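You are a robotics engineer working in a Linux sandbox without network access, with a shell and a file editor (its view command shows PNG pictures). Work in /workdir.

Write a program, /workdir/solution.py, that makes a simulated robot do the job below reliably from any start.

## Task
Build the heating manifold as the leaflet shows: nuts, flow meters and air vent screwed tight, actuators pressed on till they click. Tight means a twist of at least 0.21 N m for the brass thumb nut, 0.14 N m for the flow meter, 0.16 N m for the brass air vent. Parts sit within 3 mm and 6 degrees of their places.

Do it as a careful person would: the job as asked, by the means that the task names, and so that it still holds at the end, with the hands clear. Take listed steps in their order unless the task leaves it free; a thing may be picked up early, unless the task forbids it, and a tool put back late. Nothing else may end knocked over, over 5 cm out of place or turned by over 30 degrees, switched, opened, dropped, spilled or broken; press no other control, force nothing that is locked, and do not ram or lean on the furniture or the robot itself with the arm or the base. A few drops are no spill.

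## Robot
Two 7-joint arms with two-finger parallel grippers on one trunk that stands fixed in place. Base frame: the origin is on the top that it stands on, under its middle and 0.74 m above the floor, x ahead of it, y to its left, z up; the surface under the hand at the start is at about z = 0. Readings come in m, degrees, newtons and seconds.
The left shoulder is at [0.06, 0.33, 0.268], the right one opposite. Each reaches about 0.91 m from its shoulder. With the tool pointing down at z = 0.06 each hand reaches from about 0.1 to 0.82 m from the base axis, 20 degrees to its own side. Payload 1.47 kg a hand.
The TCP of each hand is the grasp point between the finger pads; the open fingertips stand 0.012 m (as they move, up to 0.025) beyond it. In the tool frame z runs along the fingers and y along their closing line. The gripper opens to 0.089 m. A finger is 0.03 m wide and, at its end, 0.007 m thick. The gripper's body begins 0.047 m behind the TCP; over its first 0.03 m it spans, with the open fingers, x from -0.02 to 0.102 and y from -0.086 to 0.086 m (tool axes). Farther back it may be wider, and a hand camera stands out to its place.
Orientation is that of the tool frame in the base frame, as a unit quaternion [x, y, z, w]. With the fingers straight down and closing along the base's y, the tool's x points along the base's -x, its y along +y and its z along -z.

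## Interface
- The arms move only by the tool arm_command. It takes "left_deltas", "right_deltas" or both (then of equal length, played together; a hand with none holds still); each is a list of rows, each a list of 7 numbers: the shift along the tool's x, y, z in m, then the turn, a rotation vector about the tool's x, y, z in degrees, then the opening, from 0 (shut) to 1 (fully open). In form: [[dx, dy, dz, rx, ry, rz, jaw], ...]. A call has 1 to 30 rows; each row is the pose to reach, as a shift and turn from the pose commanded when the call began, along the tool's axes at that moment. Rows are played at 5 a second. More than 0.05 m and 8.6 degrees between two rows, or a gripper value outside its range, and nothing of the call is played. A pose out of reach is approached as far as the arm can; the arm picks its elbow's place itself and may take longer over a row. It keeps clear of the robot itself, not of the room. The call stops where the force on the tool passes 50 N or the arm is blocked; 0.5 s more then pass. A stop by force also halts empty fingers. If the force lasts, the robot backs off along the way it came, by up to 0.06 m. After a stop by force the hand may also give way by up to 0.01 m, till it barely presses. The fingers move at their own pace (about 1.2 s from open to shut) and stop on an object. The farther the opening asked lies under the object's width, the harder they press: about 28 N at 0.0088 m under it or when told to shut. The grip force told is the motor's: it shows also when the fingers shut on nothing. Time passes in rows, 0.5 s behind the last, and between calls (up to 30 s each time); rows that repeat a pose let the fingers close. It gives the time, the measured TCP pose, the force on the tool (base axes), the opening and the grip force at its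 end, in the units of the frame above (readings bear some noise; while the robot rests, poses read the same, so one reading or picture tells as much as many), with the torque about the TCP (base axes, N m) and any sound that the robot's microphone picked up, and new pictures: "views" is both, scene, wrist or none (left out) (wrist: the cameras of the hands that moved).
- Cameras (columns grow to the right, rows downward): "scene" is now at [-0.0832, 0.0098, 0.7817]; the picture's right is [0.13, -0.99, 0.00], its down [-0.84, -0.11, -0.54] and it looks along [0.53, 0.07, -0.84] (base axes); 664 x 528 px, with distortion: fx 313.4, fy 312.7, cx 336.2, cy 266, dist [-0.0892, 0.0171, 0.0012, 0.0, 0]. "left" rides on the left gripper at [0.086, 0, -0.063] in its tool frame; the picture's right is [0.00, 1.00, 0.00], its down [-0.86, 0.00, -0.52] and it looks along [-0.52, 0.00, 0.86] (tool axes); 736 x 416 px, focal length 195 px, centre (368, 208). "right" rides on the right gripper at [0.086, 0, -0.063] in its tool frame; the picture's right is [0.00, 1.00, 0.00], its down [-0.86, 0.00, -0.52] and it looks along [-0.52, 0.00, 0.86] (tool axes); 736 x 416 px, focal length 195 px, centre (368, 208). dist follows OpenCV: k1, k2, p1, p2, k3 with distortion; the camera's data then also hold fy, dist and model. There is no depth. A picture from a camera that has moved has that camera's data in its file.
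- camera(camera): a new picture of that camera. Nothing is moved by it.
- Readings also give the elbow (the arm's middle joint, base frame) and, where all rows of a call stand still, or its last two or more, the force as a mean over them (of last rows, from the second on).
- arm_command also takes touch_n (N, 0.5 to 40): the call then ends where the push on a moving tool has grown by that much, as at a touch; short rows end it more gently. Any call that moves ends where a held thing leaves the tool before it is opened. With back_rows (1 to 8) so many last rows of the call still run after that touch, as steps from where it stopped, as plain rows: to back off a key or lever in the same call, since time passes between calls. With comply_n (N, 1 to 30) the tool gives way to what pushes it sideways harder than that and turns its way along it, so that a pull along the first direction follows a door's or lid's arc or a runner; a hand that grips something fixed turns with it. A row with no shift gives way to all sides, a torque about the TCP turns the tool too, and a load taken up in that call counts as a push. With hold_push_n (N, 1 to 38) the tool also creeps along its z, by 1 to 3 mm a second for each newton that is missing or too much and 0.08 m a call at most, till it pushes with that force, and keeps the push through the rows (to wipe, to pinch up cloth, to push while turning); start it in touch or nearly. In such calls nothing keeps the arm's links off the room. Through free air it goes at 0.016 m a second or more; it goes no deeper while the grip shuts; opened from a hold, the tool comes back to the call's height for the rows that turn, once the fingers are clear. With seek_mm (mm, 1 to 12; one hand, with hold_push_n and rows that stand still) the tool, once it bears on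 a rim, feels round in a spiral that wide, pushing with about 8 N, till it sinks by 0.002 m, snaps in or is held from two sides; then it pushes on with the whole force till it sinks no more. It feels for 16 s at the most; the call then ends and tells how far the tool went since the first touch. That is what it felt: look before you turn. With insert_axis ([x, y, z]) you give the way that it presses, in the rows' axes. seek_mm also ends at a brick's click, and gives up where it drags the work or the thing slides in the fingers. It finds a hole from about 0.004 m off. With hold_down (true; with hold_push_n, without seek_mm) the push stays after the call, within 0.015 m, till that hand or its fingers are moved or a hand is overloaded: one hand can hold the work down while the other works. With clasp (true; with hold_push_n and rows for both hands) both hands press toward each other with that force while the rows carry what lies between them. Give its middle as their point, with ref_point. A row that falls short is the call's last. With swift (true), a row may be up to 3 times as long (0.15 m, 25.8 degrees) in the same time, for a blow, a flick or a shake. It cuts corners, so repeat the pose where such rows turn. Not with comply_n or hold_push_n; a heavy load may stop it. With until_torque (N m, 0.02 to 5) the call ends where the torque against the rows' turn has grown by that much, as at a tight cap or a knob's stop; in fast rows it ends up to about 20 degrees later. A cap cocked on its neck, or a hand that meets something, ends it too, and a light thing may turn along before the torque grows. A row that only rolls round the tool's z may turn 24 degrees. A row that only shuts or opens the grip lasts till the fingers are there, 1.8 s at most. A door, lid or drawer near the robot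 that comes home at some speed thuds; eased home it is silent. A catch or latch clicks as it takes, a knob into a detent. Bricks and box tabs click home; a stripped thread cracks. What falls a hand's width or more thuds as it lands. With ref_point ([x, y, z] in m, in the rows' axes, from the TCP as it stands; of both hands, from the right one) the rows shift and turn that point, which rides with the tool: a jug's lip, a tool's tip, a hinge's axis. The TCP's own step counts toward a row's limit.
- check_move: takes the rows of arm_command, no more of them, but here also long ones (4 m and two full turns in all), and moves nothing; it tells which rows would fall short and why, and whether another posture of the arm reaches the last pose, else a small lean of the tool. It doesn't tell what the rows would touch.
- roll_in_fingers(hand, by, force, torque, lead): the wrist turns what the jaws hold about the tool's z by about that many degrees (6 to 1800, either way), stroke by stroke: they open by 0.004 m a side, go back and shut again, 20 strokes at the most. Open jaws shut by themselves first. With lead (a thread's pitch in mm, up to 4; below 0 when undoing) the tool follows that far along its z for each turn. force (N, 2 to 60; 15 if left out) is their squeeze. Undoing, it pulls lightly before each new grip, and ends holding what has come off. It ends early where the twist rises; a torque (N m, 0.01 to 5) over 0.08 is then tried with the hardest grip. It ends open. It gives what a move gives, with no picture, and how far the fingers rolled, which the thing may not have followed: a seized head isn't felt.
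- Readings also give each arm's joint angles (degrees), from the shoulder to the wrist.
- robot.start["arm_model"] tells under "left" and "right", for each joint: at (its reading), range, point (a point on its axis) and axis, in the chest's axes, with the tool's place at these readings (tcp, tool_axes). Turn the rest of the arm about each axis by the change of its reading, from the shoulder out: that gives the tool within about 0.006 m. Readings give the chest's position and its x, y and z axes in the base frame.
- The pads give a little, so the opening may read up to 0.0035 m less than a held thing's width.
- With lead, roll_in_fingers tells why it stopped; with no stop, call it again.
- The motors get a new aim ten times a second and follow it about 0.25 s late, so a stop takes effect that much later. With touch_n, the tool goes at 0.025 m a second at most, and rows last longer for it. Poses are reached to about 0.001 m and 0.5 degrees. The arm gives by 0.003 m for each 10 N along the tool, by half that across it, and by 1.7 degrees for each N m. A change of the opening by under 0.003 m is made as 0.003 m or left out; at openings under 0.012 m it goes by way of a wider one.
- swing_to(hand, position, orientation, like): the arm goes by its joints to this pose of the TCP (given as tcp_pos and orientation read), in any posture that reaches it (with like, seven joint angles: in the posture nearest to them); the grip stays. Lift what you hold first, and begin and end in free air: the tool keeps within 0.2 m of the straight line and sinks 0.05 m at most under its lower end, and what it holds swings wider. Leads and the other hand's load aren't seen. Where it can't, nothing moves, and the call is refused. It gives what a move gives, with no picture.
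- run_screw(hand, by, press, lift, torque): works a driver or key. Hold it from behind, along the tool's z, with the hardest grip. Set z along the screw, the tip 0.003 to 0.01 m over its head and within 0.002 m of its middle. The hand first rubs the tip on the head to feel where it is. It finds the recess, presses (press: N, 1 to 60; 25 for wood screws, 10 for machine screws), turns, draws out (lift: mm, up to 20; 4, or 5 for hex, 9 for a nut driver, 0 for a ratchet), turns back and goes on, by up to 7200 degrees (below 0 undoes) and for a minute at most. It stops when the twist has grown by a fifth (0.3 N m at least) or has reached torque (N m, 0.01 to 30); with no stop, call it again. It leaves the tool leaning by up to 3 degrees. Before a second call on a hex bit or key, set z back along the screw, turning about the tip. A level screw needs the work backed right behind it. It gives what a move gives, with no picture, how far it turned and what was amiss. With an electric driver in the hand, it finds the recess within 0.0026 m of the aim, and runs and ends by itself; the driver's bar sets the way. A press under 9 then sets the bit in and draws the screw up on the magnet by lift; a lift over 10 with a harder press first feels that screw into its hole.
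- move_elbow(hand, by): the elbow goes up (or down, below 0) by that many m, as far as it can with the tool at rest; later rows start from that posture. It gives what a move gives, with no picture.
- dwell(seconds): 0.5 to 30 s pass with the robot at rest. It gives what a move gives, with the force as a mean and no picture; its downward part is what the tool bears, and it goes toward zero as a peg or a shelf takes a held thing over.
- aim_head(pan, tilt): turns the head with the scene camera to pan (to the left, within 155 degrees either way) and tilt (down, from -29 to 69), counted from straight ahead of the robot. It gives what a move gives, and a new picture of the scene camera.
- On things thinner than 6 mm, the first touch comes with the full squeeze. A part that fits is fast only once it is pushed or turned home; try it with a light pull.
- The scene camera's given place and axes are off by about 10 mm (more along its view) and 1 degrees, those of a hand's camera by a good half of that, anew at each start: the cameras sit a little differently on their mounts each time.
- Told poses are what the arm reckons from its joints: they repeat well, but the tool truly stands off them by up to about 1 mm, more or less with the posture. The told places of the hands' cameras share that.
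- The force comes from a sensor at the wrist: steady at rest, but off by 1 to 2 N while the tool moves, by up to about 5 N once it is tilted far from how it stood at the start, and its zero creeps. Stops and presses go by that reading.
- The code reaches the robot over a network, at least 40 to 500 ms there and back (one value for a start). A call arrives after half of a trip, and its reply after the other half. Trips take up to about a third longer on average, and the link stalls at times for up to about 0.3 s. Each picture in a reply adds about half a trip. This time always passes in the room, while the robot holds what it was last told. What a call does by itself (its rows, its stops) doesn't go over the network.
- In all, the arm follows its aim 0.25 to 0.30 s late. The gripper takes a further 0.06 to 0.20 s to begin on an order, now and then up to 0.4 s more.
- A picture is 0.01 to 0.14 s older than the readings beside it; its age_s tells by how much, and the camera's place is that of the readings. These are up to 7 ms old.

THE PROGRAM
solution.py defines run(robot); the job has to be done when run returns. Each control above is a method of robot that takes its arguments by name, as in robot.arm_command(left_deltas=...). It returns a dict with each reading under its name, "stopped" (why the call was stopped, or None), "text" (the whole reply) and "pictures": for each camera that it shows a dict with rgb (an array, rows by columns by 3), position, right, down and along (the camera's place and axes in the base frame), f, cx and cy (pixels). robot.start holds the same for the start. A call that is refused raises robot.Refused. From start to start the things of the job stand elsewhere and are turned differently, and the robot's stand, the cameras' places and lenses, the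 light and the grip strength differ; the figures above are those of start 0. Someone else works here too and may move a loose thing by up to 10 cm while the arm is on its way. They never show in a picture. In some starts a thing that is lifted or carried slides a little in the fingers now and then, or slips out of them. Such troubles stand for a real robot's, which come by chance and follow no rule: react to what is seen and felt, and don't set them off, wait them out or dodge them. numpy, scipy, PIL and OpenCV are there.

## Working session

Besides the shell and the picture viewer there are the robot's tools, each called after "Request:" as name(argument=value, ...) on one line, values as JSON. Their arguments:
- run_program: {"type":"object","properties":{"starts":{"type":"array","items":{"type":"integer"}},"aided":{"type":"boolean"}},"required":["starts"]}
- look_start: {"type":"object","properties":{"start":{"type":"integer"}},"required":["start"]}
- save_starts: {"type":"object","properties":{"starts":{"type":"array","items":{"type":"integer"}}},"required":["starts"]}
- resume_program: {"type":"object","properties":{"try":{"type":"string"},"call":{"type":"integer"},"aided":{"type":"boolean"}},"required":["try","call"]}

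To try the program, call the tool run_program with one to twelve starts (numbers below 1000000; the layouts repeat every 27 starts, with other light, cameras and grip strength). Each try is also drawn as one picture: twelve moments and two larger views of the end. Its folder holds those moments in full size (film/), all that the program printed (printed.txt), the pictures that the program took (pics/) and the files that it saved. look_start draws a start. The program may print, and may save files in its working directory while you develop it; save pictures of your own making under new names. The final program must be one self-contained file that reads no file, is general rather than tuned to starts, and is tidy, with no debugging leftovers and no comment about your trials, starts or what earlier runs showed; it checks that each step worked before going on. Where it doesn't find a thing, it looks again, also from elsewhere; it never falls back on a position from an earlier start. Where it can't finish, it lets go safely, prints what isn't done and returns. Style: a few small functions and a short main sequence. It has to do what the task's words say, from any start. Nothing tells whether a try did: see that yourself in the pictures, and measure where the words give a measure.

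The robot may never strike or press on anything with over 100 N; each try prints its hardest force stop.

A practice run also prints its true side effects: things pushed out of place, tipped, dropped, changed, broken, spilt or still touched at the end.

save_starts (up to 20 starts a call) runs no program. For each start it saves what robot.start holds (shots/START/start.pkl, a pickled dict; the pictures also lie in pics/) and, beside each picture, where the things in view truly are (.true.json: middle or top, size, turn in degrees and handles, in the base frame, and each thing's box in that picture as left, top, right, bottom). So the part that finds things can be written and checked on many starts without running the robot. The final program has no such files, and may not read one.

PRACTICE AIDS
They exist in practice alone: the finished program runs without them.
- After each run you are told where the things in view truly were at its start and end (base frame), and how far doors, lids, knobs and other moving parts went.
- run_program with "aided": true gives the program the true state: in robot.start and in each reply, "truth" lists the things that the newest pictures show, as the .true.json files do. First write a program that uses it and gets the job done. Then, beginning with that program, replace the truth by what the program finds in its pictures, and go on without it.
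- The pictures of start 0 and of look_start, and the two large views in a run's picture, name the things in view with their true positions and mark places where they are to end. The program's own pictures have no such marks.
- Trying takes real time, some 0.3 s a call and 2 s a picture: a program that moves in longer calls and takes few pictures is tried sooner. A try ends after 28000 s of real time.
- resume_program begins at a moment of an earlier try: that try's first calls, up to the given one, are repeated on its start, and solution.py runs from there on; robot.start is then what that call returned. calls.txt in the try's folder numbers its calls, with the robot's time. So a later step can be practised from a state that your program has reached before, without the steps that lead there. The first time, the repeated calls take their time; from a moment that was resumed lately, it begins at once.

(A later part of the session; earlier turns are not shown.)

```bash
cd /workdir && export OMP_NUM_THREADS=1 OPENBLAS_NUM_THREADS=1 && python3 tmp/e13a.py && python3 tmp/clean.py tmp/check.py && cp -r dev dev_ctx13a && rm -rf dev_ctx13a/__pycache__ && python3 tmp/mk.py - - late tmp/inj.py && cat solution.py; df -h /workdir | tail -1; du -sh runs; cat dev/p2_see.py | sed -n 300,520p
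```

```text
2032 lines
import sys;sys.path.insert(0,'/workdir/dev')
import harness
def run(robot): harness.launch(robot,'late',open('/workdir/tmp/inj.py').read())
/dev/vda        252G   17G   65G  21% /
15G	runs
    return max(fits, key=lambda base: likeness(base, [picture])[1][0])


def calibrate(pictures):
    """The camera's mount and the base's pose, from pictures of the base taken from several sides."""
    alone = [rough_base(picture) for picture in pictures]
    matches = [(picture, picture.edge_match(base, [], 2)) for picture, base in zip(pictures, alone)]
    base = Pose([*np.mean([thing.pose.p for thing in alone], 0)[:2], PLATE_TOP])
    misses = lambda y: np.concatenate([picture.misses(match, base.nudged(y[6:]), picture.told.nudged(y[:6])) for picture, match in matches])
    weights, x = np.concatenate([match[-1] for _, match in matches]), np.zeros(12)
    for span in (40, 10, 3, 2, 2):
        x = robust_step(misses, weights, x, [0.006] * 3 + [0.01] * 3 + [0.03, 0.03, 1e-4, 1e-4, 1e-4, 0.02], span)
    return Pose().nudged(x[:6]), base.nudged(x[6:]), np.median(np.abs(misses(x)))


# ---------------------------------------------------------------- finding things

class Survey:
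    """The colour evidence of several pictures, gathered on level grids over a patch of the bench.

    `floors` gives, for the grid, the heights on which things may rest, each with the cells where that is so.
    """
    LEVEL = 6 * MM

    def __init__(self, pictures, known, low, high, floors, cell=3 * MM):
        self.cell = cell
        self.views = [(picture, picture.unexplained(known)) for picture in pictures]
        self.grid = np.stack(np.meshgrid(*(np.arange(a, b, self.cell) for a, b in zip(low, high)), 0.0, indexing="ij"), -1)[:, :, 0]
        self.floors, self.levels = floors(self.grid), {}

    def level(self, k):
        if k not in self.levels:
            points = self.grid + Z * k * self.LEVEL
            total, weights = np.zeros((*points.shape[:2], len(LOOKS)), np.float32), 1.0
            for picture, tints in self.views:
                seen, way = picture.lookup(tints, points), picture.camera.p - points
                weight = ((seen >= 0) * way[..., 2] ** 2 / (way * way).sum(-1) ** 2.5).astype(np.float32)[..., None]
                evidence = np.maximum(EVIDENCE[seen] - picture.lookup(picture.background, points)[..., None], -2.5)
                total, weights = total + weight * evidence, weights + weight
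            self.levels[k] = np.ascontiguousarray(np.moveaxis(total / weights, -1, 0))
        return self.levels[k]

    def scores(self, shape, pose):
        """For each cell, the evidence for the shape's upper side, less that for more of the same around it."""
        points, shares, looks = shape.upper_side(pose)
        around = np.vstack([points[::3] + (5 * MM + 1.4 * shape.spacing) * way for way in (X, Y, -X, -Y)])
        bare = shape.distance(pose.local(around)) > 5.5 * MM
        looks = np.array([list(LOOKS).index(look) for look in looks])
        points, looks = np.vstack([points, around[bare]]), np.r_[looks, np.tile(looks[::3], 4)[bare]]
        shares = np.r_[shares, np.full(bare.sum(), -0.6 / max(bare.sum(), 1))]
        cells, which = np.unique(np.c_[np.rint(points / [self.cell, self.cell, self.LEVEL]).astype(int), looks], axis=0, return_inverse=True)
        rows, columns = self.grid.shape[:2]
        total = np.zeros((rows, columns), np.float32)
        for (i, j, k, look), share in zip(cells, np.bincount(which.ravel(), shares).astype(np.float32)):
            if abs(i) < rows and abs(j) < columns:
                total[max(-i, 0):rows - max(i, 0), max(-j, 0):columns - max(j, 0)] += \
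                    share * self.level(k)[look, max(i, 0):rows + min(i, 0), max(j, 0):columns + min(j, 0)]
        return total

    def candidates(self, kind, rests, count):
        """The likeliest places of a thing of this kind, in each of the given ways to rest."""
        shape, found = SHAPES[kind], []
        for rest, headings in rests:
            best, choice, poses = np.full(self.grid.shape[:2], -9.0), np.zeros(self.grid.shape[:2], int), {}
            for n, (heading, (z, cells)) in enumerate(itertools.product(headings, self.floors)):
                R = spin(Z, heading) @ rest
                poses[n] = Pose(Z * (z - (shape.corners @ R[2]).min()) - R @ shape.middle * [1, 1, 0], R)
                scores = np.where(cells, self.scores(shape, poses[n]), -9.0)
                choice[scores > best], best = n, np.maximum(best, scores)
            peaks = np.argwhere((best == cv2.dilate(best, np.ones((5, 5)))) & (best > 0.5))
            for i, j in sorted(peaks, key=lambda cell: -best[tuple(cell)])[:count]:
                found.append((best[i, j], Thing(kind, poses[choice[i, j]].shifted(self.grid[i, j]))))
        return [thing for _, thing in sorted(found, key=lambda item: -item[0])]


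class AssemblySurvey(Survey):
    """A survey for parts that have fallen on the assembly. A strap, being steel on steel, is looked for by its long edges."""
    LINES = np.array([[[x, y, 0] for x in range(-60, 61, 15)] for y in (-10, 10, 0)]) * MM

    def __init__(self, pictures, known, low, high, cell):
        super().__init__(pictures, known, low, high, lambda grid: [(z, True) for z in np.arange(0.015, 0.115, 0.012)], cell)

    @staticmethod
    def axes(beams):
        return Rotation.from_euler("ZY", beams[:, 3:], degrees=True).as_matrix()

    def beam_scores(self, beams, blur):
        """For each beam (place, heading, slope): how well its sides fall on edges, with steel between them."""
        points, total = np.einsum("nij,abj->nabi", self.axes(beams), self.LINES, optimize=True) + beams[:, None, None, :3], 0
        for picture, tints in self.views:
            field = cv2.GaussianBlur(picture.field * (tints >= 0)[..., None] * np.float32(blur / 127), (0, 0), blur)
            dx, dy = unit(picture.project(points[:, 2, -1]) - picture.project(points[:, 2, 0])).T
            edges = np.einsum("nabk,nk->na", picture.lookup(field, points[:, :2]), np.c_[dy * dy - dx * dx, -2 * dx * dy]) / 9
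            steel = EVIDENCE[picture.lookup(tints, points[:, 2]), list(LOOKS).index("steel")]
            total = total + np.sqrt(np.maximum(edges, 0)).sum(1) + 0.6 * np.minimum(steel, 0.5).mean(1)
        return total

    def candidates(self, kind, rests, count):
        if kind != "strap":
            return super().candidates(kind, rests, count)
        dice, low, high = np.random.default_rng(0), (*self.grid[0, 0, :2], 0.03, 0, -40), (*self.grid[-1, -1, :2], 0.115, 180, 40)
        beams = dice.uniform(low, high, (200000, 5))
        beams = beams[np.argsort(np.concatenate([self.beam_scores(part, 2.5) for part in np.split(beams, 10)]))[-400:]]
        for share in np.geomspace(1, 0.25, 8):
            steps = dice.normal(size=(len(beams), 40, 5)) * share * (0.012, 0.002, 0.005, 2, 6) * (np.arange(40) > 0)[:, None]
            steps[..., :3] = steps[..., :3] @ self.axes(beams).transpose(0, 2, 1)
            trials = beams[:, None] + steps
            scores = self.beam_scores(trials.reshape(-1, 5), 2.5 * share + 0.3).reshape(len(beams), -1)
            beams = trials[np.arange(len(beams)), scores.argmax(1)]
        beams, found = beams[np.argsort(-scores.max(1))], []
        for beam, R in zip(beams, self.axes(beams)):
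            strap = Thing(kind, Pose(beam[:3], R) @ Pose(Z * -0.010))
            if len(found) < count + 3 and all(np.mean(other.distance(strap.corners) < 0.01) < 0.5 for other in found):
                found.append(strap)
        return found


def stranded(thing):
    """Whether this is a strap that lies up on other steel, where its colour says little."""
    return thing.kind == "strap" and thing.middle[2] > 0.035


def merit(thing, pictures, others):
    colour, edges = likeness(thing, pictures, others)
    colour = colour + 0.3 * stranded(thing)
    limits = [] if thing.kind in BARS else [11 * edges[0] - 2.2, 6 * colour[0] - 1.5]
    return min([colour[0] + 3 * edges[0] - 1.2 - 0.5 * (thing.kind in BARS)] + limits) * thing.shape.areas.sum() ** 0.5


def lowered(thing, ground):
    corners = thing.corners
    return thing.moved(shift=Z * (ground(corners) - corners[:, 2]).max())


def at_rest(thing, ground):
    """The thing laid down in the nearest of the ways it can rest on level ground."""
    up = thing.pose.R[2]
    facing = spin(Z, np.degrees(np.arctan2(up[1], -up[0])) * -(thing.kind in ROUND))
    rests = [facing @ rest[2] for rest, _ in RESTS[thing.kind] + TUMBLED.get(thing.kind, []) if abs(angle(rest[2], Z) - LEANING) > 1]
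    return lowered(thing.moved(turn_onto(thing.pose.R @ max(rests, key=up.dot), Z)), ground)


def identified(bar, pictures, known, doubt=0.03):
    """The bar with the colour, the direction and the side up that the pictures bear out best; in doubt it stays as it is."""
    options = [Thing(kind, bar.pose @ Pose(R=spin(Z, turn) @ spin(X, roll))) for kind in BARS for turn in (0, 180) for roll in (0, 180)]
    return max([bar, *options], key=lambda option: np.ravel(likeness(option, pictures, known)) @ [1, 2] + doubt * (option is bar))


def sighted(part, pictures, known):
    """A mounted part as the pictures show it. A bar may lie some way along its slots, or the wrong way round."""
    axes = part.pose.R
    if part.kind in BARS:
        shifts = np.arange(-15, 15.1, 0.5)[:, None] * MM * axes[:, 0]
        colours, edges = likeness(part, pictures, known, shifts=shifts)
        part = identified(part.moved(shift=shifts[np.argmax(colours + 2 * edges)]), pictures, known)
    leeway = (0.0005, 0.0005, 0.002, 1e-5, 1e-5, 1e-5) if part.kind in ROUND else (0.004, 0.001, 0.002, 0.02, 0.02, 0.05)
    return fit(part, pictures, known, leeway, axes=axes)


def squared(bar, pictures, known):
    """The bar without a slight roll, which glare on its chamfers can feign."""
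    roll = np.degrees(np.arctan2(*bar.pose.R[2, 1:]))
    if abs(roll) > 10:
        return bar
    return fit(bar.at(bar.pose @ Pose(R=spin(X, -roll))), pictures, known, (0.008, 0.008, 0.004, 0.003, 0.1, 0.1), (3, 2, 2), bar.pose.R)


def polished(guess, views, known, ground):
    """The guess fitted to the views. A thing that lies may be turned another way; one that has nothing to lean on rests level."""
    judge = lambda thing: merit(thing, views, known)
    spread, axes, starts = np.r_[0.003, 0.003, 0.002, np.array([0.005, 0.005, 0.007]) / guess.shape.reach], np.eye(3), [guess]
    if guess.kind not in ROUND:
        spread, axes = np.array([0.003, 0.003, 0.002, 0.03, 0.025, 0.035]), guess.pose.R
        rolls = (-22, -11, 11, 22) if guess.kind in BARS else (-60, -30, 30, 60, 90) if stranded(guess) else ()
        starts += [guess.moved(spin(axes[:, 0], roll)) for roll in rolls]
        spread = spread * ((2, 1, 1.5, 5, 1.5, 1) if stranded(guess) else 1)
    elif abs(guess.pose.axis[2]) < 0.5:
        turns = range(0, 360, 45) if guess.kind in ("actuator", "vent") else (0, 180)
        starts = [settle(guess.moved(spin(Z, turn)), views[:2], known, spread * [1, 1, 0.5, 0.3, 0.3, 1], shares=(1.0, 0.7)) for turn in turns]
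        starts = sorted(starts, key=judge)[-2:]
    elif guess.kind == "actuator":
        starts.append(guess.moved(spin(X, 180)))
    free = max((fit(settle(start, views, known, spread, axes), views, known, spans=(3, 2, 2)) for start in starts), key=judge)
    if guess.kind in BARS:
        free = squared(fit(identified(free, views, known), views, known, spans=(3, 2, 2)), views, known)
    level, propped = at_rest(free, ground), any(other.distance(free.corners).min() < 3 * MM for other in known)
    level = level.moved(shift=Z * propped * max(0.0, free.middle[2] - level.middle[2]))
    level = fit(level, views, known, (0.008, 0.008, 0.003 if propped else 0.0005, 0.003, 0.003, 0.3), (3, 2, 2))
    doubt = 0.08 if propped or np.ptp(ground(free.corners)) else 0.3
    return level if judge(level) > judge(free) - doubt * abs(judge(free)) else free


def find(wanted, surveys, pictures, known, ground, astray):
    """The best explanation of the surveys' pictures by at most so many things of each kind."""
    trials, found = [], []
    for (kind, count), survey in itertools.product(wanted.items(), surveys):
        for guess in survey.candidates(kind, RESTS[kind] + {**TUMBLED, **PROPPED}.get(kind, []) * (kind in astray), count + 1):
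            near = [other for other in known if other.distance(guess.middle) < guess.shape.reach + 0.12]
            views = best_views(guess, pictures, near, 5 if stranded(guess) else 3)
            if likeness(guess, views, near)[0][0] > -0.2 - 0.3 * stranded(guess):
                thing = polished(guess, views, near, ground)
                thing = identified(thing, pictures, known, doubt=0) if kind in BARS else thing
                if ground(thing.middle) >= 0 and max(view.shows(thing.corners, near).mean() for view in views) > 0.2:
                    trials.append((merit(thing, views, known), thing, views))
    while trials:
        trials.sort(key=lambda trial: trial[0])
        before, thing, views = trials.pop()
        if before < 0:
            break
        twice = any(other.kind == thing.kind and other.distance(thing.middle) < 0 for other in known + found)
        if twice or np.mean(np.min([other.distance(thing.corners) for other in known + found], 0) < -MM) > 0.15:
            continue
        now = merit(thing, views, known + found)
        if now < before - 1e-3:
            trials.append((now, thing, views))
        elif sum(other.kind == thing.kind for other in found) < wanted.get(thing.kind, 0):
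            found.append(thing)
    return found
```

Request:
run_program(starts=[348,349,350,352,354,356,359,361,364,367,370,373], aided=true)

```text
start 348: the program ran to its end; ended at 4079 s after 1265 calls; force stops 0; side effects: none; picture: runs/032_start348/film.png
truly, at the start (base frame, m): red flow bar middle [0.405, 0.42, 0.047], turned 167.0 degrees; blue return bar middle [0.468, 0.273, 0.05], turned -5.0 degrees; clamp strap middle [0.144, 0.077, 0.012], turned 40.0 degrees; clamp strap middle [0.215, -0.19, 0.017], turned 171.0 degrees; red lock collar middle [0.159, -0.014, 0.016], turned 81.0 degrees; red lock collar middle [0.165, -0.298, 0.016], turned -158.0 degrees; red lock collar middle [0.483, -0.354, 0.016], turned 107.0 degrees; red thermometer middle [0.201, -0.395, 0.025], turned -112.0 degrees; blue thermometer middle [0.372, -0.437, 0.016], turned -141.0 degrees; brass thumb nut middle [0.177, 0.207, 0.016], turned 2.0 degrees; brass thumb nut middle [0.151, -0.148, 0.012], turned 100.0 degrees; flow meter middle [0.145, -0.089, 0.011], turned -30.0 degrees; flow meter middle [0.445, -0.21, 0.02], turned -45.0 degrees; flow meter middle [0.387, -0.306, 0.02], turned -103.0 degrees; brass air vent middle [0.236, -0.531, 0.016], turned 77.0 degrees; white actuator middle [0.436, -0.422, 0.03], turned 165.0 degrees
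truly, at the end (base frame, m): red flow bar middle [0.402, -0.001, 0.06], turned -90.0 degrees; blue return bar middle [0.312, -0.001, 0.06], turned -90.0 degrees; clamp strap middle [0.357, -0.089, 0.079], turned -90.0 degrees; clamp strap middle [0.359, 0.088, 0.079], turned 90.0 degrees; red lock collar middle [0.402, 0.049, 0.102], turned 75.0 degrees; red lock collar middle [0.371, -0.054, 0.024], turned 157.0 degrees; red lock collar middle [0.402, -0.051, 0.102], turned 73.0 degrees; red thermometer middle [0.201, -0.395, 0.025], turned -112.0 degrees; blue thermometer middle [0.372, -0.437, 0.016], turned -141.0 degrees; brass thumb nut middle [0.358, 0.088, 0.094], turned -40.0 degrees; brass thumb nut middle [0.358, -0.088, 0.094], turned 17.0 degrees; flow meter middle [0.402, -0.051, 0.112], turned 86.0 degrees; flow meter middle [0.402, -0.001, 0.112], turned -78.0 degrees; flow meter middle [0.402, 0.049, 0.112], turned -49.0 degrees; brass air vent middle [0.236, -0.531, 0.016], turned 77.0 degrees; white actuator middle [0.436, -0.422, 0.03], turned 166.0 degrees
Trying again, as the nut slipped.
Trying again, as the collar slipped.
Trying again, as no collar was found that can be taken.
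Trying again, as no collar was found that can be taken.
Trying again, as no collar was found that can be taken.
Trying again, as no collar was found that can be taken.
Trying again, as the collar does not sit on its seat.
Trying again, as the collar cannot be got at.
Trying again, as a part is lost.
Trying again, as a part is lost.
Trying again, as the collar cannot be got at.
Trying again, as a part is lost.
Trying again, as the collar cannot be got at.
Trying again, as no collar was found that can be taken.
Stopped: the collar cannot be got at.
Not done: collar, vent, actuator, actuator, actuator, red thermometer, blue thermometer

start 349: the program ran to its end; ended at 3727 s after 1204 calls; force stops 0; side effects: none; picture: runs/032_start349/film.png
truly, at the start (base frame, m): red flow bar middle [0.38, 0.423, 0.047], turned -142.0 degrees; blue return bar middle [0.358, 0.245, 0.051], turned 0.0 degrees; clamp strap middle [0.154, 0.015, 0.012], turned 27.0 degrees; clamp strap middle [0.218, -0.085, 0.017], turned 0.0 degrees; red lock collar middle [0.345, -0.22, 0.016], turned 179.0 degrees; red lock collar middle [0.363, -0.345, 0.016], turned -165.0 degrees; red lock collar middle [0.193, -0.259, 0.016], turned 17.0 degrees; red thermometer middle [0.258, -0.252, 0.025], turned 54.0 degrees; blue thermometer middle [0.486, -0.253, 0.025], turned -60.0 degrees; brass thumb nut middle [0.187, 0.294, 0.016], turned -25.0 degrees; brass thumb nut middle [0.368, -0.428, 0.016], turned 132.0 degrees; flow meter middle [0.164, -0.177, 0.018], turned -175.0 degrees; flow meter middle [0.288, -0.19, 0.02], turned -73.0 degrees; brass air vent middle [0.48, -0.337, 0.024], turned 90.0 degrees; white actuator middle [0.19, -0.322, 0.03], turned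 -129.0 degrees; white actuator middle [0.522, -0.448, 0.021], turned -90.0 degrees
truly, at the end (base frame, m): red flow bar middle [0.404, -0.001, 0.06], turned -90.0 degrees; blue return bar middle [0.313, 0.0, 0.06], turned -90.0 degrees; clamp strap middle [0.359, -0.089, 0.079], turned 90.0 degrees; clamp strap middle [0.358, 0.089, 0.079], turned 90.0 degrees; red lock collar middle [0.345, -0.22, 0.016], turned 179.0 degrees; red lock collar middle [0.363, -0.345, 0.016], turned -165.0 degrees; red lock collar middle [0.193, -0.259, 0.016], turned 17.0 degrees; red thermometer middle [0.258, -0.252, 0.025], turned 54.0 degrees; blue thermometer middle [0.486, -0.253, 0.025], turned -60.0 degrees; brass thumb nut middle [0.358, -0.088, 0.094], turned -51.0 degrees; brass thumb nut middle [0.358, 0.088, 0.094], turned 102.0 degrees; flow meter middle [0.404, -0.001, 0.112], turned -91.0 degrees; flow meter middle [0.404, 0.049, 0.112], turned 92.0 degrees; flow meter middle [0.404, -0.051, 0.117], turned -93.0 degrees; brass air vent middle [0.48, -0.337, 0.024], turned 90.0 degrees; white actuator middle [0.19, -0.322, 0.03], turned -129.0 degrees
Trying again, as the nut slipped.
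Trying again, as the nut did not get tight.
Trying again, as the meter slipped.
Trying again, as a part is lost.
Trying again, as a part is lost.
Trying again, as no meter was found that can be taken.
Trying again, as a part is lost.
Trying again, as a part is lost.
Trying again, as no meter was found that can be taken.
Trying again, as a part is lost.
Trying again, as a part is lost.
Trying again, as no meter was found that can be taken.
Trying again, as a part is lost.
Trying again, as a part is lost.
Trying again, as no meter was found that can be taken.
Stopped: a part is lost.
Not done: meter, collar, collar, collar, vent, actuator, actuator, actuator, red thermometer, blue thermometer

start 350: the program ran to its end; ended at 2224 s after 699 calls; force stops 0; side effects: none; picture: runs/032_start350/film.png
truly, at the start (base frame, m): red flow bar middle [0.387, 0.398, 0.048], turned 11.0 degrees; blue return bar middle [0.358, 0.245, 0.051], turned 0.0 degrees; clamp strap middle [0.143, 0.031, 0.012], turned 92.0 degrees; clamp strap middle [0.166, -0.146, 0.013], turned -141.0 degrees; red lock collar middle [0.201, -0.24, 0.016], turned -101.0 degrees; red lock collar middle [0.149, -0.245, 0.012], turned -25.0 degrees; red thermometer middle [0.163, -0.36, 0.025], turned 1.0 degrees; blue thermometer middle [0.432, -0.418, 0.025], turned 133.0 degrees; brass thumb nut middle [0.151, 0.144, 0.012], turned 30.0 degrees; brass thumb nut middle [0.398, -0.282, 0.016], turned -6.0 degrees; flow meter middle [0.338, -0.279, 0.02], turned -142.0 degrees; flow meter middle [0.254, -0.302, 0.02], turned -56.0 degrees; flow meter middle [0.264, -0.407, 0.02], turned -77.0 degrees; brass air vent middle [0.369, -0.566, 0.016], turned -89.0 degrees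; white actuator middle [0.353, -0.215, 0.035], turned -90.0 degrees; white actuator middle [0.38, -0.396, 0.03], turned -30.0 degrees
truly, at the end (base frame, m): red flow bar middle [0.403, -0.001, 0.061], turned -90.0 degrees; blue return bar middle [0.312, 0.001, 0.06], turned -90.0 degrees; clamp strap middle [0.359, 0.089, 0.079], turned 90.0 degrees; clamp strap middle [0.357, -0.089, 0.08], turned -90.0 degrees; red lock collar middle [0.201, -0.24, 0.016], turned -101.0 degrees; red lock collar middle [0.149, -0.245, 0.012], turned -25.0 degrees; red lock collar middle [0.166, -0.44, 0.012], turned -176.0 degrees; red thermometer middle [0.163, -0.36, 0.025], turned 1.0 degrees; blue thermometer middle [0.432, -0.418, 0.025], turned 133.0 degrees; brass thumb nut middle [0.358, 0.088, 0.094], turned 50.0 degrees; brass thumb nut middle [0.361, 0.059, 0.024], turned 3.0 degrees; flow meter middle [0.338, -0.279, 0.02], turned -142.0 degrees; flow meter middle [0.254, -0.302, 0.02], turned -56.0 degrees; flow meter middle [0.264, -0.407, 0.02], turned -77.0 degrees; brass air vent middle [0.369, -0.566, 0.016], turned -89.0 degrees; white actuator middle [0.353, -0.215, 0.035], turned -90.0 degrees
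Trying again, as the fingers did not close on the strap.
Trying again, as the nut slipped.
Trying again, as the nut cannot be got at.
Trying again, as a part is lost.
Trying again, as the nut cannot be got at.
Trying again, as a part is lost.
Trying again, as the nut cannot be got at.
Trying again, as no nut was found that can be taken.
Trying again, as the nut cannot be got at.
Trying again, as a part is lost.
Trying again, as the nut cannot be got at.
Trying again, as a part is lost.
Stopped: the nut cannot be got at.
Not done: nut, meter, meter, meter, collar, collar, collar, vent, actuator, actuator, actuator, red thermometer, blue thermometer

start 352: the program ran to its end; ended at 3335 s after 1135 calls; force stops 0; side effects: none; picture: runs/032_start352/film.png
truly, at the start (base frame, m): red flow bar middle [0.374, 0.365, 0.048], turned 155.0 degrees; blue return bar middle [0.408, 0.245, 0.051], turned 0.0 degrees; clamp strap middle [0.195, 0.103, 0.012], turned -170.0 degrees; clamp strap middle [0.265, -0.184, 0.014], turned -90.0 degrees; red lock collar middle [0.313, -0.443, 0.011], turned 134.0 degrees; red lock collar middle [0.379, -0.376, 0.016], turned 160.0 degrees; red lock collar middle [0.534, -0.424, 0.016], turned 122.0 degrees; red thermometer middle [0.535, -0.296, 0.025], turned 135.0 degrees; blue thermometer middle [0.303, -0.239, 0.025], turned 89.0 degrees; brass thumb nut middle [0.285, 0.095, 0.016], turned -160.0 degrees; brass thumb nut middle [0.389, -0.215, 0.016], turned 57.0 degrees; flow meter middle [0.52, -0.358, 0.02], turned 4.0 degrees; flow meter middle [0.217, -0.084, 0.018], turned -139.0 degrees; flow meter middle [0.244, -0.5, 0.011], turned 95.0 degrees; brass air vent middle [0.556, -0.366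, 0.024], turned -142.0 degrees; white actuator middle [0.19, -0.248, 0.025], turned -153.0 degrees
truly, at the end (base frame, m): red flow bar middle [0.453, 0.0, 0.06], turned -90.0 degrees; blue return bar middle [0.364, 0.0, 0.06], turned -90.0 degrees; clamp strap middle [0.409, -0.089, 0.079], turned -90.0 degrees; clamp strap middle [0.409, 0.088, 0.079], turned -90.0 degrees; red lock collar middle [0.313, -0.444, 0.011], turned 135.0 degrees; red lock collar middle [0.379, -0.376, 0.016], turned 160.0 degrees; red lock collar middle [0.534, -0.424, 0.016], turned 122.0 degrees; red thermometer middle [0.244, -0.06, 0.025], turned -42.0 degrees; blue thermometer middle [0.303, -0.239, 0.025], turned 89.0 degrees; brass thumb nut middle [0.408, -0.088, 0.094], turned 161.0 degrees; brass thumb nut middle [0.408, 0.088, 0.094], turned 14.0 degrees; flow meter middle [0.41, 0.007, 0.046], turned 12.0 degrees; flow meter middle [0.453, 0.05, 0.112], turned -112.0 degrees; flow meter middle [0.453, 0.0, 0.112], turned -48.0 degrees; brass air vent middle [0.556, -0.366, 0.024], turned -142.0 degrees; white actuator middle [0.189, -0.248, 0.025], turned -151.0 degrees
Trying again, as the fingers did not close on the strap.
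Trying again, as the nut slipped.
Trying again, as the red thermometer slipped.
Trying again, as the meter slipped.
Trying again, as a part is lost.
Trying again, as no meter was found that can be taken.
Trying again, as a part is lost.
Trying again, as a part is lost.
Trying again, as no meter was found that can be taken.
Trying again, as a part is lost.
Trying again, as a part is lost.
Trying again, as no meter was found that can be taken.
Trying again, as a part is lost.
Trying again, as a part is lost.
Trying again, as no meter was found that can be taken.
Stopped: a part is lost.
Not done: meter, collar, collar, collar, vent, actuator, actuator, actuator, red thermometer, blue thermometer

start 354: the program ran to its end; ended at 1971 s after 686 calls; force stops 0; side effects: none; picture: runs/032_start354/film.png
truly, at the start (base frame, m): red flow bar middle [0.421, 0.463, 0.047], turned -40.0 degrees; blue return bar middle [0.259, 0.222, 0.03], turned 167.0 degrees; clamp strap middle [0.218, 0.133, 0.017], turned 0.0 degrees; clamp strap middle [0.159, 0.089, 0.014], turned 168.0 degrees; red lock collar middle [0.169, -0.339, 0.016], turned 171.0 degrees; red lock collar middle [0.481, -0.264, 0.016], turned 36.0 degrees; red lock collar middle [0.528, -0.206, 0.016], turned 38.0 degrees; red thermometer middle [0.346, -0.176, 0.025], turned -86.0 degrees; blue thermometer middle [0.502, -0.334, 0.025], turned -39.0 degrees; brass thumb nut middle [0.231, 0.351, 0.016], turned 91.0 degrees; brass thumb nut middle [0.227, -0.302, 0.016], turned 98.0 degrees; flow meter middle [0.226, -0.012, 0.02], turned -140.0 degrees; flow meter middle [0.29, -0.187, 0.02], turned 115.0 degrees; flow meter middle [0.341, -0.296, 0.02], turned 128.0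 degrees; brass air vent middle [0.035, -0.094, 0.016], turned 173.0 degrees; white actuator middle [0.413, -0.138, 0.03], turned 123.0 degrees
truly, at the end (base frame, m): red flow bar middle [0.404, 0.05, 0.061], turned -90.0 degrees; blue return bar middle [0.313, 0.05, 0.06], turned -90.0 degrees; clamp strap middle [0.359, -0.038, 0.08], turned 90.0 degrees; clamp strap middle [0.36, 0.138, 0.079], turned -90.0 degrees; red lock collar middle [0.169, -0.339, 0.016], turned 171.0 degrees; red lock collar middle [0.481, -0.264, 0.016], turned 36.0 degrees; red lock collar middle [0.528, -0.206, 0.016], turned 38.0 degrees; red thermometer middle [0.346, -0.176, 0.025], turned -86.0 degrees; blue thermometer middle [0.502, -0.334, 0.025], turned -39.0 degrees; brass thumb nut middle [0.358, 0.138, 0.094], turned 62.0 degrees; brass thumb nut middle [0.353, 0.016, 0.024], turned 28.0 degrees; flow meter middle [0.226, -0.012, 0.02], turned -140.0 degrees; flow meter middle [0.29, -0.187, 0.02], turned 115.0 degrees; flow meter middle [0.341, -0.296, 0.02], turned 128.0 degrees; brass air vent middle [0.035, -0.094, 0.016], turned 173.0 degrees; white actuator middle [0.194, -0.132, 0.03], turned 105.0 degrees
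Trying again, as the nut slipped.
Trying again, as the nut cannot be got at.
Trying again, as a part is lost.
Trying again, as the nut cannot be got at.
Trying again, as a part is lost.
Trying again, as the nut cannot be got at.
Trying again, as no nut was found that can be taken.
Trying again, as no nut was found that can be taken.
Trying again, as a part is lost.
Trying again, as the nut cannot be got at.
Trying again, as a part is lost.
Stopped: the nut cannot be got at.
Not done: nut, meter, meter, meter, collar, collar, collar, vent, actuator, actuator, actuator, red thermometer, blue thermometer

start 356: the program ran to its end; ended at 2615 s after 932 calls; force stops 0; side effects: none; picture: runs/032_start356/film.png
truly, at the start (base frame, m): red flow bar middle [0.385, 0.506, 0.022], turned -162.0 degrees; blue return bar middle [0.408, 0.295, 0.051], turned 0.0 degrees; clamp strap middle [0.247, 0.194, 0.014], turned -54.0 degrees; clamp strap middle [0.273, -0.096, 0.017], turned 169.0 degrees; red lock collar middle [0.42, -0.377, 0.016], turned 92.0 degrees; red lock collar middle [0.2, -0.287, 0.013], turned -157.0 degrees; red lock collar middle [0.398, -0.298, 0.016], turned 151.0 degrees; red thermometer middle [0.503, -0.268, 0.025], turned 163.0 degrees; blue thermometer middle [0.351, -0.394, 0.012], turned 42.0 degrees; brass thumb nut middle [0.201, 0.101, 0.012], turned -100.0 degrees; brass thumb nut middle [0.211, -0.105, 0.016], turned 111.0 degrees; flow meter middle [0.348, -0.282, 0.02], turned -118.0 degrees; flow meter middle [0.217, -0.364, 0.019], turned -94.0 degrees; flow meter middle [0.283, -0.389, 0.016], turned -104.0 degrees; brass air vent middle [0.48, -0.199, 0.025], turned -59.0 degrees; white actuator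 middle [0.368, -0.169, 0.03], turned 40.0 degrees
truly, at the end (base frame, m): red flow bar middle [0.454, 0.049, 0.06], turned -90.0 degrees; blue return bar middle [0.364, 0.05, 0.06], turned -90.0 degrees; clamp strap middle [0.41, -0.038, 0.079], turned -90.0 degrees; clamp strap middle [0.41, 0.139, 0.079], turned 90.0 degrees; red lock collar middle [0.454, 0.1, 0.102], turned 58.0 degrees; red lock collar middle [0.454, 0.0, 0.102], turned 151.0 degrees; red lock collar middle [0.454, 0.05, 0.102], turned 136.0 degrees; red thermometer middle [0.454, -0.078, 0.094], turned 163.0 degrees; blue thermometer middle [0.363, -0.077, 0.094], turned 166.0 degrees; brass thumb nut middle [0.408, -0.038, 0.094], turned -78.0 degrees; brass thumb nut middle [0.408, 0.138, 0.094], turned 75.0 degrees; flow meter middle [0.454, -0.001, 0.112], turned -112.0 degrees; flow meter middle [0.454, 0.049, 0.112], turned 122.0 degrees; flow meter middle [0.454, 0.099, 0.112], turned -126.0 degrees; brass air vent middle [0.454, 0.177, 0.109], turned 99.0 degrees; white actuator middle [0.364, 0.0, 0.107], turned -74.0 degrees
Trying again, as the nut slipped.
Trying again, as the actuator slipped.
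Trying again, as the red thermometer slipped.
The manifold is built.

start 359: the program ran to its end; ended at 3460 s after 1124 calls; force stops 0; side effects: none; picture: runs/032_start359/film.png
truly, at the start (base frame, m): red flow bar middle [0.363, 0.425, 0.048], turned -32.0 degrees; blue return bar middle [0.408, 0.295, 0.051], turned 0.0 degrees; clamp strap middle [0.4, 0.248, 0.017], turned -85.0 degrees; clamp strap middle [0.218, 0.076, 0.012], turned -57.0 degrees; red lock collar middle [0.215, -0.261, 0.016], turned -139.0 degrees; red lock collar middle [0.212, -0.199, 0.016], turned 90.0 degrees; red lock collar middle [0.508, -0.37, 0.016], turned 169.0 degrees; red thermometer middle [0.267, -0.173, 0.025], turned -13.0 degrees; blue thermometer middle [0.531, -0.313, 0.025], turned -108.0 degrees; brass thumb nut middle [0.196, 0.268, 0.009], turned 10.0 degrees; brass thumb nut middle [0.436, -0.15, 0.016], turned 108.0 degrees; flow meter middle [0.233, -0.1, 0.02], turned -65.0 degrees; flow meter middle [0.198, -0.38, 0.016], turned -154.0 degrees; flow meter middle [0.396, -0.336, 0.02], turned -29.0 degrees; brass air vent middle [0.321, -0.143, 0.024], turned -73.0 degrees; white actuator middle [0.304, -0.33, 0.03], turned -151.0 degrees
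truly, at the end (base frame, m): red flow bar middle [0.452, 0.05, 0.06], turned -90.0 degrees; blue return bar middle [0.363, 0.05, 0.06], turned -90.0 degrees; clamp strap middle [0.408, 0.138, 0.079], turned -90.0 degrees; clamp strap middle [0.409, -0.039, 0.079], turned -91.0 degrees; red lock collar middle [0.215, -0.261, 0.016], turned -139.0 degrees; red lock collar middle [0.212, -0.199, 0.016], turned 90.0 degrees; red lock collar middle [0.508, -0.37, 0.016], turned 169.0 degrees; red thermometer middle [0.267, -0.173, 0.025], turned -13.0 degrees; blue thermometer middle [0.531, -0.313, 0.025], turned -108.0 degrees; brass thumb nut middle [0.408, -0.038, 0.094], turned 54.0 degrees; brass thumb nut middle [0.408, 0.138, 0.094], turned 73.0 degrees; flow meter middle [0.428, 0.009, 0.028], turned 158.0 degrees; flow meter middle [0.452, 0.05, 0.112], turned -59.0 degrees; flow meter middle [0.452, 0.1, 0.112], turned -99.0 degrees; brass air vent middle [0.321, -0.143, 0.024], turned -73.0 degrees; white actuator middle [0.304, -0.33, 0.03], turned -151.0 degrees
Trying again, as the meter slipped.
Trying again, as a part is lost.
Trying again, as a part is lost.
Trying again, as no meter was found that can be taken.
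Trying again, as a part is lost.
Trying again, as a part is lost.
Trying again, as no meter was found that can be taken.
Trying again, as a part is lost.
Trying again, as a part is lost.
Trying again, as no meter was found that can be taken.
Trying again, as a part is lost.
Trying again, as a part is lost.
Trying again, as no meter was found that can be taken.
Stopped: a part is lost.
Not done: meter, collar, collar, collar, vent, actuator, actuator, actuator, red thermometer, blue thermometer

start 361: the program ran to its end; ended at 3698 s after 1012 calls; force stops 0; side effects: none; picture: runs/032_start361/film.png
truly, at the start (base frame, m): red flow bar middle [0.434, 0.428, 0.048], turned 22.0 degrees; blue return bar middle [0.408, 0.295, 0.051], turned 0.0 degrees; clamp strap middle [0.21, 0.157, 0.013], turned -17.0 degrees; clamp strap middle [0.243, -0.036, 0.014], turned -52.0 degrees; red lock collar middle [0.201, 0.054, 0.013], turned 79.0 degrees; red lock collar middle [0.216, -0.275, 0.016], turned -176.0 degrees; red lock collar middle [0.327, -0.133, 0.016], turned -74.0 degrees; red thermometer middle [0.53, -0.298, 0.025], turned 20.0 degrees; blue thermometer middle [0.34, -0.298, 0.025], turned 12.0 degrees; brass thumb nut middle [0.198, 0.298, 0.009], turned 132.0 degrees; brass thumb nut middle [0.226, -0.129, 0.016], turned -173.0 degrees; flow meter middle [0.329, -0.379, 0.017], turned -113.0 degrees; flow meter middle [0.389, -0.377, 0.017], turned -84.0 degrees; flow meter middle [0.481, -0.281, 0.02], turned -60.0 degrees; brass air vent middle [0.277, 0.085, 0.024], turned -92.0 degrees; white actuator middle [0.268, -0.206, 0.03], turned -162.0 degrees
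truly, at the end (base frame, m): red flow bar middle [0.452, 0.049, 0.06], turned -90.0 degrees; blue return bar middle [0.362, 0.051, 0.06], turned -90.0 degrees; clamp strap middle [0.408, -0.039, 0.079], turned -90.0 degrees; clamp strap middle [0.407, 0.139, 0.079], turned -90.0 degrees; red lock collar middle [0.453, 0.049, 0.102], turned 89.0 degrees; red lock collar middle [0.401, 0.042, 0.033], turned 80.0 degrees; red lock collar middle [0.453, 0.099, 0.102], turned -74.0 degrees; red thermometer middle [0.53, -0.298, 0.025], turned 20.0 degrees; blue thermometer middle [0.34, -0.298, 0.025], turned 12.0 degrees; brass thumb nut middle [0.408, -0.038, 0.094], turned 39.0 degrees; brass thumb nut middle [0.408, 0.138, 0.094], turned 153.0 degrees; flow meter middle [0.452, 0.099, 0.112], turned -68.0 degrees; flow meter middle [0.452, 0.049, 0.112], turned -108.0 degrees; flow meter middle [0.452, -0.001, 0.112], turned -76.0 degrees; brass air vent middle [0.277, 0.085, 0.024], turned -92.0 degrees; white actuator middle [0.267, -0.206, 0.03], turned -162.0 degrees
Trying again, as the collar slipped.
Trying again, as no collar was found that can be taken.
Trying again, as the fingers did not close on the collar.
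Trying again, as no collar was found that can be taken.
Trying again, as a part is lost.
Trying again, as no collar was found that can be taken.
Trying again, as no collar was found that can be taken.
Trying again, as the collar cannot be got at.
Trying again, as a part is lost.
Trying again, as the collar cannot be got at.
Trying again, as a part is lost.
Trying again, as the fingers did not close on the collar.
Trying again, as no collar was found that can be taken.
Stopped: the collar cannot be got at.
Not done: collar, vent, actuator, actuator, actuator, red thermometer, blue thermometer

start 364: the program ran to its end; ended at 3143 s after 985 calls; force stops 0; side effects: none; picture: runs/032_start364/film.png
truly, at the start (base frame, m): red flow bar middle [0.406, 0.372, 0.047], turned -12.0 degrees; blue return bar middle [0.408, 0.195, 0.051], turned 0.0 degrees; clamp strap middle [0.228, 0.043, 0.013], turned -106.0 degrees; clamp strap middle [0.23, -0.051, 0.013], turned -85.0 degrees; red lock collar middle [0.21, -0.171, 0.016], turned -43.0 degrees; red lock collar middle [0.241, -0.414, 0.016], turned 171.0 degrees; red lock collar middle [0.309, -0.464, 0.016], turned 128.0 degrees; red thermometer middle [0.44, -0.386, 0.025], turned 38.0 degrees; blue thermometer middle [0.322, -0.304, 0.025], turned -9.0 degrees; brass thumb nut middle [0.258, 0.15, 0.016], turned -90.0 degrees; flow meter middle [0.46, -0.565, 0.011], turned -126.0 degrees; flow meter middle [0.198, -0.284, 0.015], turned -133.0 degrees; flow meter middle [0.317, -0.244, 0.02], turned -150.0 degrees; brass air vent middle [0.412, -0.262, 0.024], turned -2.0 degrees; white actuator middle [0.543, -0.432, 0.03], turned 143.0 degrees; white actuator middle [0.309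, -0.379, 0.03], turned 93.0 degrees
truly, at the end (base frame, m): red flow bar middle [0.454, -0.051, 0.06], turned -90.0 degrees; blue return bar middle [0.364, -0.051, 0.06], turned -90.0 degrees; clamp strap middle [0.41, 0.038, 0.079], turned -90.0 degrees; clamp strap middle [0.408, -0.139, 0.079], turned -90.0 degrees; red lock collar middle [0.454, -0.001, 0.102], turned -38.0 degrees; red lock collar middle [0.453, -0.05, 0.102], turned -142.0 degrees; red lock collar middle [0.423, -0.111, 0.024], turned 122.0 degrees; red thermometer middle [0.44, -0.386, 0.025], turned 38.0 degrees; blue thermometer middle [0.322, -0.304, 0.025], turned -9.0 degrees; brass thumb nut middle [0.408, 0.038, 0.094], turned -126.0 degrees; brass thumb nut middle [0.408, -0.138, 0.094], turned -161.0 degrees; flow meter middle [0.454, -0.001, 0.112], turned 95.0 degrees; flow meter middle [0.454, -0.101, 0.112], turned -172.0 degrees; flow meter middle [0.454, -0.051, 0.112], turned 128.0 degrees; brass air vent middle [0.412, -0.262, 0.024], turned -2.0 degrees; white actuator middle [0.543, -0.432, 0.03], turned 143.0 degrees
Trying again, as the collar slipped.
Trying again, as the collar cannot be got at.
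Trying again, as a part is lost.
Trying again, as the collar cannot be got at.
Trying again, as a part is lost.
Trying again, as the collar cannot be got at.
Trying again, as no collar was found that can be taken.
Trying again, as the collar cannot be got at.
Trying again, as a part is lost.
Trying again, as the collar cannot be got at.
Trying again, as a part is lost.
Trying again, as the collar cannot be got at.
Trying again, as no collar was found that can be taken.
Stopped: the collar cannot be got at.
Not done: collar, vent, actuator, actuator, actuator, red thermometer, blue thermometer

start 367: the program ran to its end; ended at 2826 s after 987 calls; force stops 0; side effects: none; picture: runs/032_start367/film.png
truly, at the start (base frame, m): red flow bar middle [0.318, 0.486, 0.048], turned -39.0 degrees; blue return bar middle [0.358, 0.345, 0.051], turned 0.0 degrees; clamp strap middle [0.173, 0.196, 0.017], turned -162.0 degrees; clamp strap middle [0.234, 0.068, 0.017], turned -1.0 degrees; red lock collar middle [0.174, 0.025, 0.016], turned 35.0 degrees; red lock collar middle [0.3, -0.337, 0.013], turned -11.0 degrees; red lock collar middle [0.364, -0.266, 0.016], turned -75.0 degrees; red thermometer middle [0.395, -0.344, 0.012], turned -173.0 degrees; blue thermometer middle [0.366, -0.205, 0.025], turned 172.0 degrees; brass thumb nut middle [0.272, 0.291, 0.016], turned -22.0 degrees; brass thumb nut middle [0.23, -0.259, 0.016], turned 131.0 degrees; flow meter middle [0.477, -0.28, 0.02], turned 171.0 degrees; flow meter middle [0.149, -0.117, 0.015], turned -115.0 degrees; flow meter middle [0.21, -0.201, 0.02], turned -162.0 degrees; brass air vent middle [0.454, -0.347, 0.02], turned -89.0 degrees; white actuator middle [0.268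, -0.096, 0.03], turned -37.0 degrees
truly, at the end (base frame, m): red flow bar middle [0.403, 0.099, 0.06], turned -90.0 degrees; blue return bar middle [0.313, 0.1, 0.06], turned -90.0 degrees; clamp strap middle [0.358, 0.189, 0.079], turned -90.0 degrees; clamp strap middle [0.358, 0.012, 0.079], turned 90.0 degrees; red lock collar middle [0.403, 0.099, 0.102], turned 67.0 degrees; red lock collar middle [0.404, 0.049, 0.102], turned 33.0 degrees; red lock collar middle [0.403, 0.149, 0.102], turned -119.0 degrees; red thermometer middle [0.403, -0.03, 0.094], turned 88.0 degrees; blue thermometer middle [0.314, -0.027, 0.094], turned 171.0 degrees; brass thumb nut middle [0.358, 0.012, 0.094], turned 71.0 degrees; brass thumb nut middle [0.358, 0.188, 0.094], turned 94.0 degrees; flow meter middle [0.403, 0.049, 0.112], turned -121.0 degrees; flow meter middle [0.403, 0.149, 0.112], turned 49.0 degrees; flow meter middle [0.403, 0.099, 0.112], turned 79.0 degrees; brass air vent middle [0.403, 0.227, 0.109], turned -53.0 degrees; white actuator middle [0.313, 0.1, 0.107], turned -48.0 degrees
Trying again, as the nut slipped.
Trying again, as the vent slipped.
Trying again, as the red thermometer slipped.
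The manifold is built.

start 370: the program ran to its end; ended at 4281 s after 1286 calls; force stops 0; side effects: none; picture: runs/032_start370/film.png
truly, at the start (base frame, m): red flow bar middle [0.32, 0.383, 0.047], turned 174.0 degrees; blue return bar middle [0.34, 0.248, 0.05], turned 1.0 degrees; clamp strap middle [0.242, 0.035, 0.013], turned -75.0 degrees; clamp strap middle [0.203, -0.215, 0.013], turned 8.0 degrees; red lock collar middle [0.37, -0.301, 0.016], turned 113.0 degrees; red lock collar middle [0.543, -0.346, 0.016], turned 34.0 degrees; red lock collar middle [0.454, -0.44, 0.012], turned -139.0 degrees; red thermometer middle [0.484, -0.304, 0.027], turned -7.0 degrees; blue thermometer middle [0.528, -0.44, 0.016], turned -127.0 degrees; brass thumb nut middle [0.406, 0.319, 0.016], turned 7.0 degrees; brass thumb nut middle [0.221, -0.111, 0.016], turned -72.0 degrees; flow meter middle [0.197, -0.356, 0.016], turned -168.0 degrees; flow meter middle [0.45, -0.206, 0.02], turned -141.0 degrees; flow meter middle [0.405, -0.436, 0.016], turned -62.0 degrees; brass air vent middle [0.293, -0.029, 0.025], turned 68.0 degrees; white actuator middle [0.275, -0.254, 0.03], turned 43.0 degrees
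truly, at the end (base frame, m): red flow bar middle [0.453, 0.0, 0.06], turned -90.0 degrees; blue return bar middle [0.363, 0.0, 0.06], turned -90.0 degrees; clamp strap middle [0.408, 0.089, 0.079], turned 90.0 degrees; clamp strap middle [0.409, -0.089, 0.079], turned 90.0 degrees; red lock collar middle [0.453, 0.049, 0.102], turned 105.0 degrees; red lock collar middle [0.485, -0.007, 0.024], turned 46.0 degrees; red lock collar middle [0.422, -0.021, 0.024], turned -92.0 degrees; red thermometer middle [0.493, -0.324, 0.027], turned 22.0 degrees; blue thermometer middle [0.528, -0.44, 0.016], turned -127.0 degrees; brass thumb nut middle [0.408, -0.088, 0.094], turned -57.0 degrees; brass thumb nut middle [0.408, 0.088, 0.094], turned -102.0 degrees; flow meter middle [0.453, -0.05, 0.112], turned -116.0 degrees; flow meter middle [0.453, 0.05, 0.112], turned -104.0 degrees; flow meter middle [0.453, 0.0, 0.112], turned -56.0 degrees; brass air vent middle [0.293, -0.029, 0.025], turned 68.0 degrees; white actuator middle [0.275, -0.254, 0.03], turned 43.0 degrees
Trying again, as the red bar slipped.
Trying again, as the strap slipped.
Trying again, as the strap lies on its back.
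Trying again, as the strap slipped.
Trying again, as the nut slipped.
Trying again, as the nut slipped.
Trying again, as the fingers did not close on the meter.
Trying again, as the collar slipped.
Trying again, as no collar was found that can be taken.
Trying again, as no collar was found that can be taken.
Trying again, as no collar was found that can be taken.
Trying again, as no collar was found that can be taken.
Trying again, as no collar was found that can be taken.
Trying again, as no collar was found that can be taken.
r/dev/rec.py", line 15, in call
    if time.time()-s.t0>LIMIT: raise RuntimeError('real time limit')
                               ^^^^^^^^^^^^^^^^^^^^^^^^^^^^^^^^^^^^^
RuntimeError: real time limit

start 373: the program ran to its end; ended at 3232 s after 1016 calls; force stops 0; side effects: none; picture: runs/032_start373/film.png
truly, at the start (base frame, m): red flow bar middle [0.45, 0.473, 0.047], turned -25.0 degrees; blue return bar middle [0.408, 0.295, 0.051], turned 0.0 degrees; clamp strap middle [0.211, 0.09, 0.017], turned 0.0 degrees; clamp strap middle [0.268, -0.035, 0.017], turned 0.0 degrees; red lock collar middle [0.367, -0.151, 0.016], turned -25.0 degrees; red lock collar middle [0.335, -0.395, 0.011], turned -62.0 degrees; red lock collar middle [0.449, -0.185, 0.016], turned -80.0 degrees; red thermometer middle [0.277, -0.359, 0.025], turned -20.0 degrees; blue thermometer middle [0.215, -0.224, 0.025], turned -97.0 degrees; brass thumb nut middle [0.287, 0.195, 0.016], turned -90.0 degrees; brass thumb nut middle [0.284, -0.158, 0.016], turned 85.0 degrees; flow meter middle [0.203, -0.374, 0.016], turned 80.0 degrees; flow meter middle [0.297, -0.286, 0.02], turned -93.0 degrees; flow meter middle [0.442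, -0.254, 0.02], turned -168.0 degrees; brass air vent middle [0.535, -0.214, 0.025], turned -47.0 degrees; white actuator middle [0.393, -0.325, 0.03], turned -58.0 degrees
truly, at the end (base frame, m): red flow bar middle [0.454, 0.05, 0.06], turned -90.0 degrees; blue return bar middle [0.363, 0.049, 0.06], turned -90.0 degrees; clamp strap middle [0.409, 0.137, 0.079], turned 89.0 degrees; clamp strap middle [0.409, -0.039, 0.079], turned 90.0 degrees; red lock collar middle [0.454, 0.05, 0.102], turned -26.0 degrees; red lock collar middle [0.454, 0.0, 0.102], turned -65.0 degrees; red lock collar middle [0.454, 0.1, 0.102], turned -116.0 degrees; red thermometer middle [0.454, -0.078, 0.094], turned 138.0 degrees; blue thermometer middle [0.363, -0.078, 0.094], turned -96.0 degrees; brass thumb nut middle [0.408, -0.038, 0.094], turned -126.0 degrees; brass thumb nut middle [0.408, 0.138, 0.094], turned 58.0 degrees; flow meter middle [0.454, 0.05, 0.112], turned 145.0 degrees; flow meter middle [0.454, 0.1, 0.112], turned -74.0 degrees; flow meter middle [0.454, 0.0, 0.112], turned 106.0 degrees; brass air vent middle [0.454, 0.178, 0.109], turned -59.0 degrees; white actuator middle [0.363, -0.001, 0.107], turned 138.0 degrees
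Trying again, as the red bar slipped.
Trying again, as the red bar does not sit on its seat.
Trying again, as the fingers did not close on the collar.
Trying again, as the vent slipped.
Trying again, as the actuator slipped.
Trying again, as the red thermometer slipped.
The manifold is built.
```

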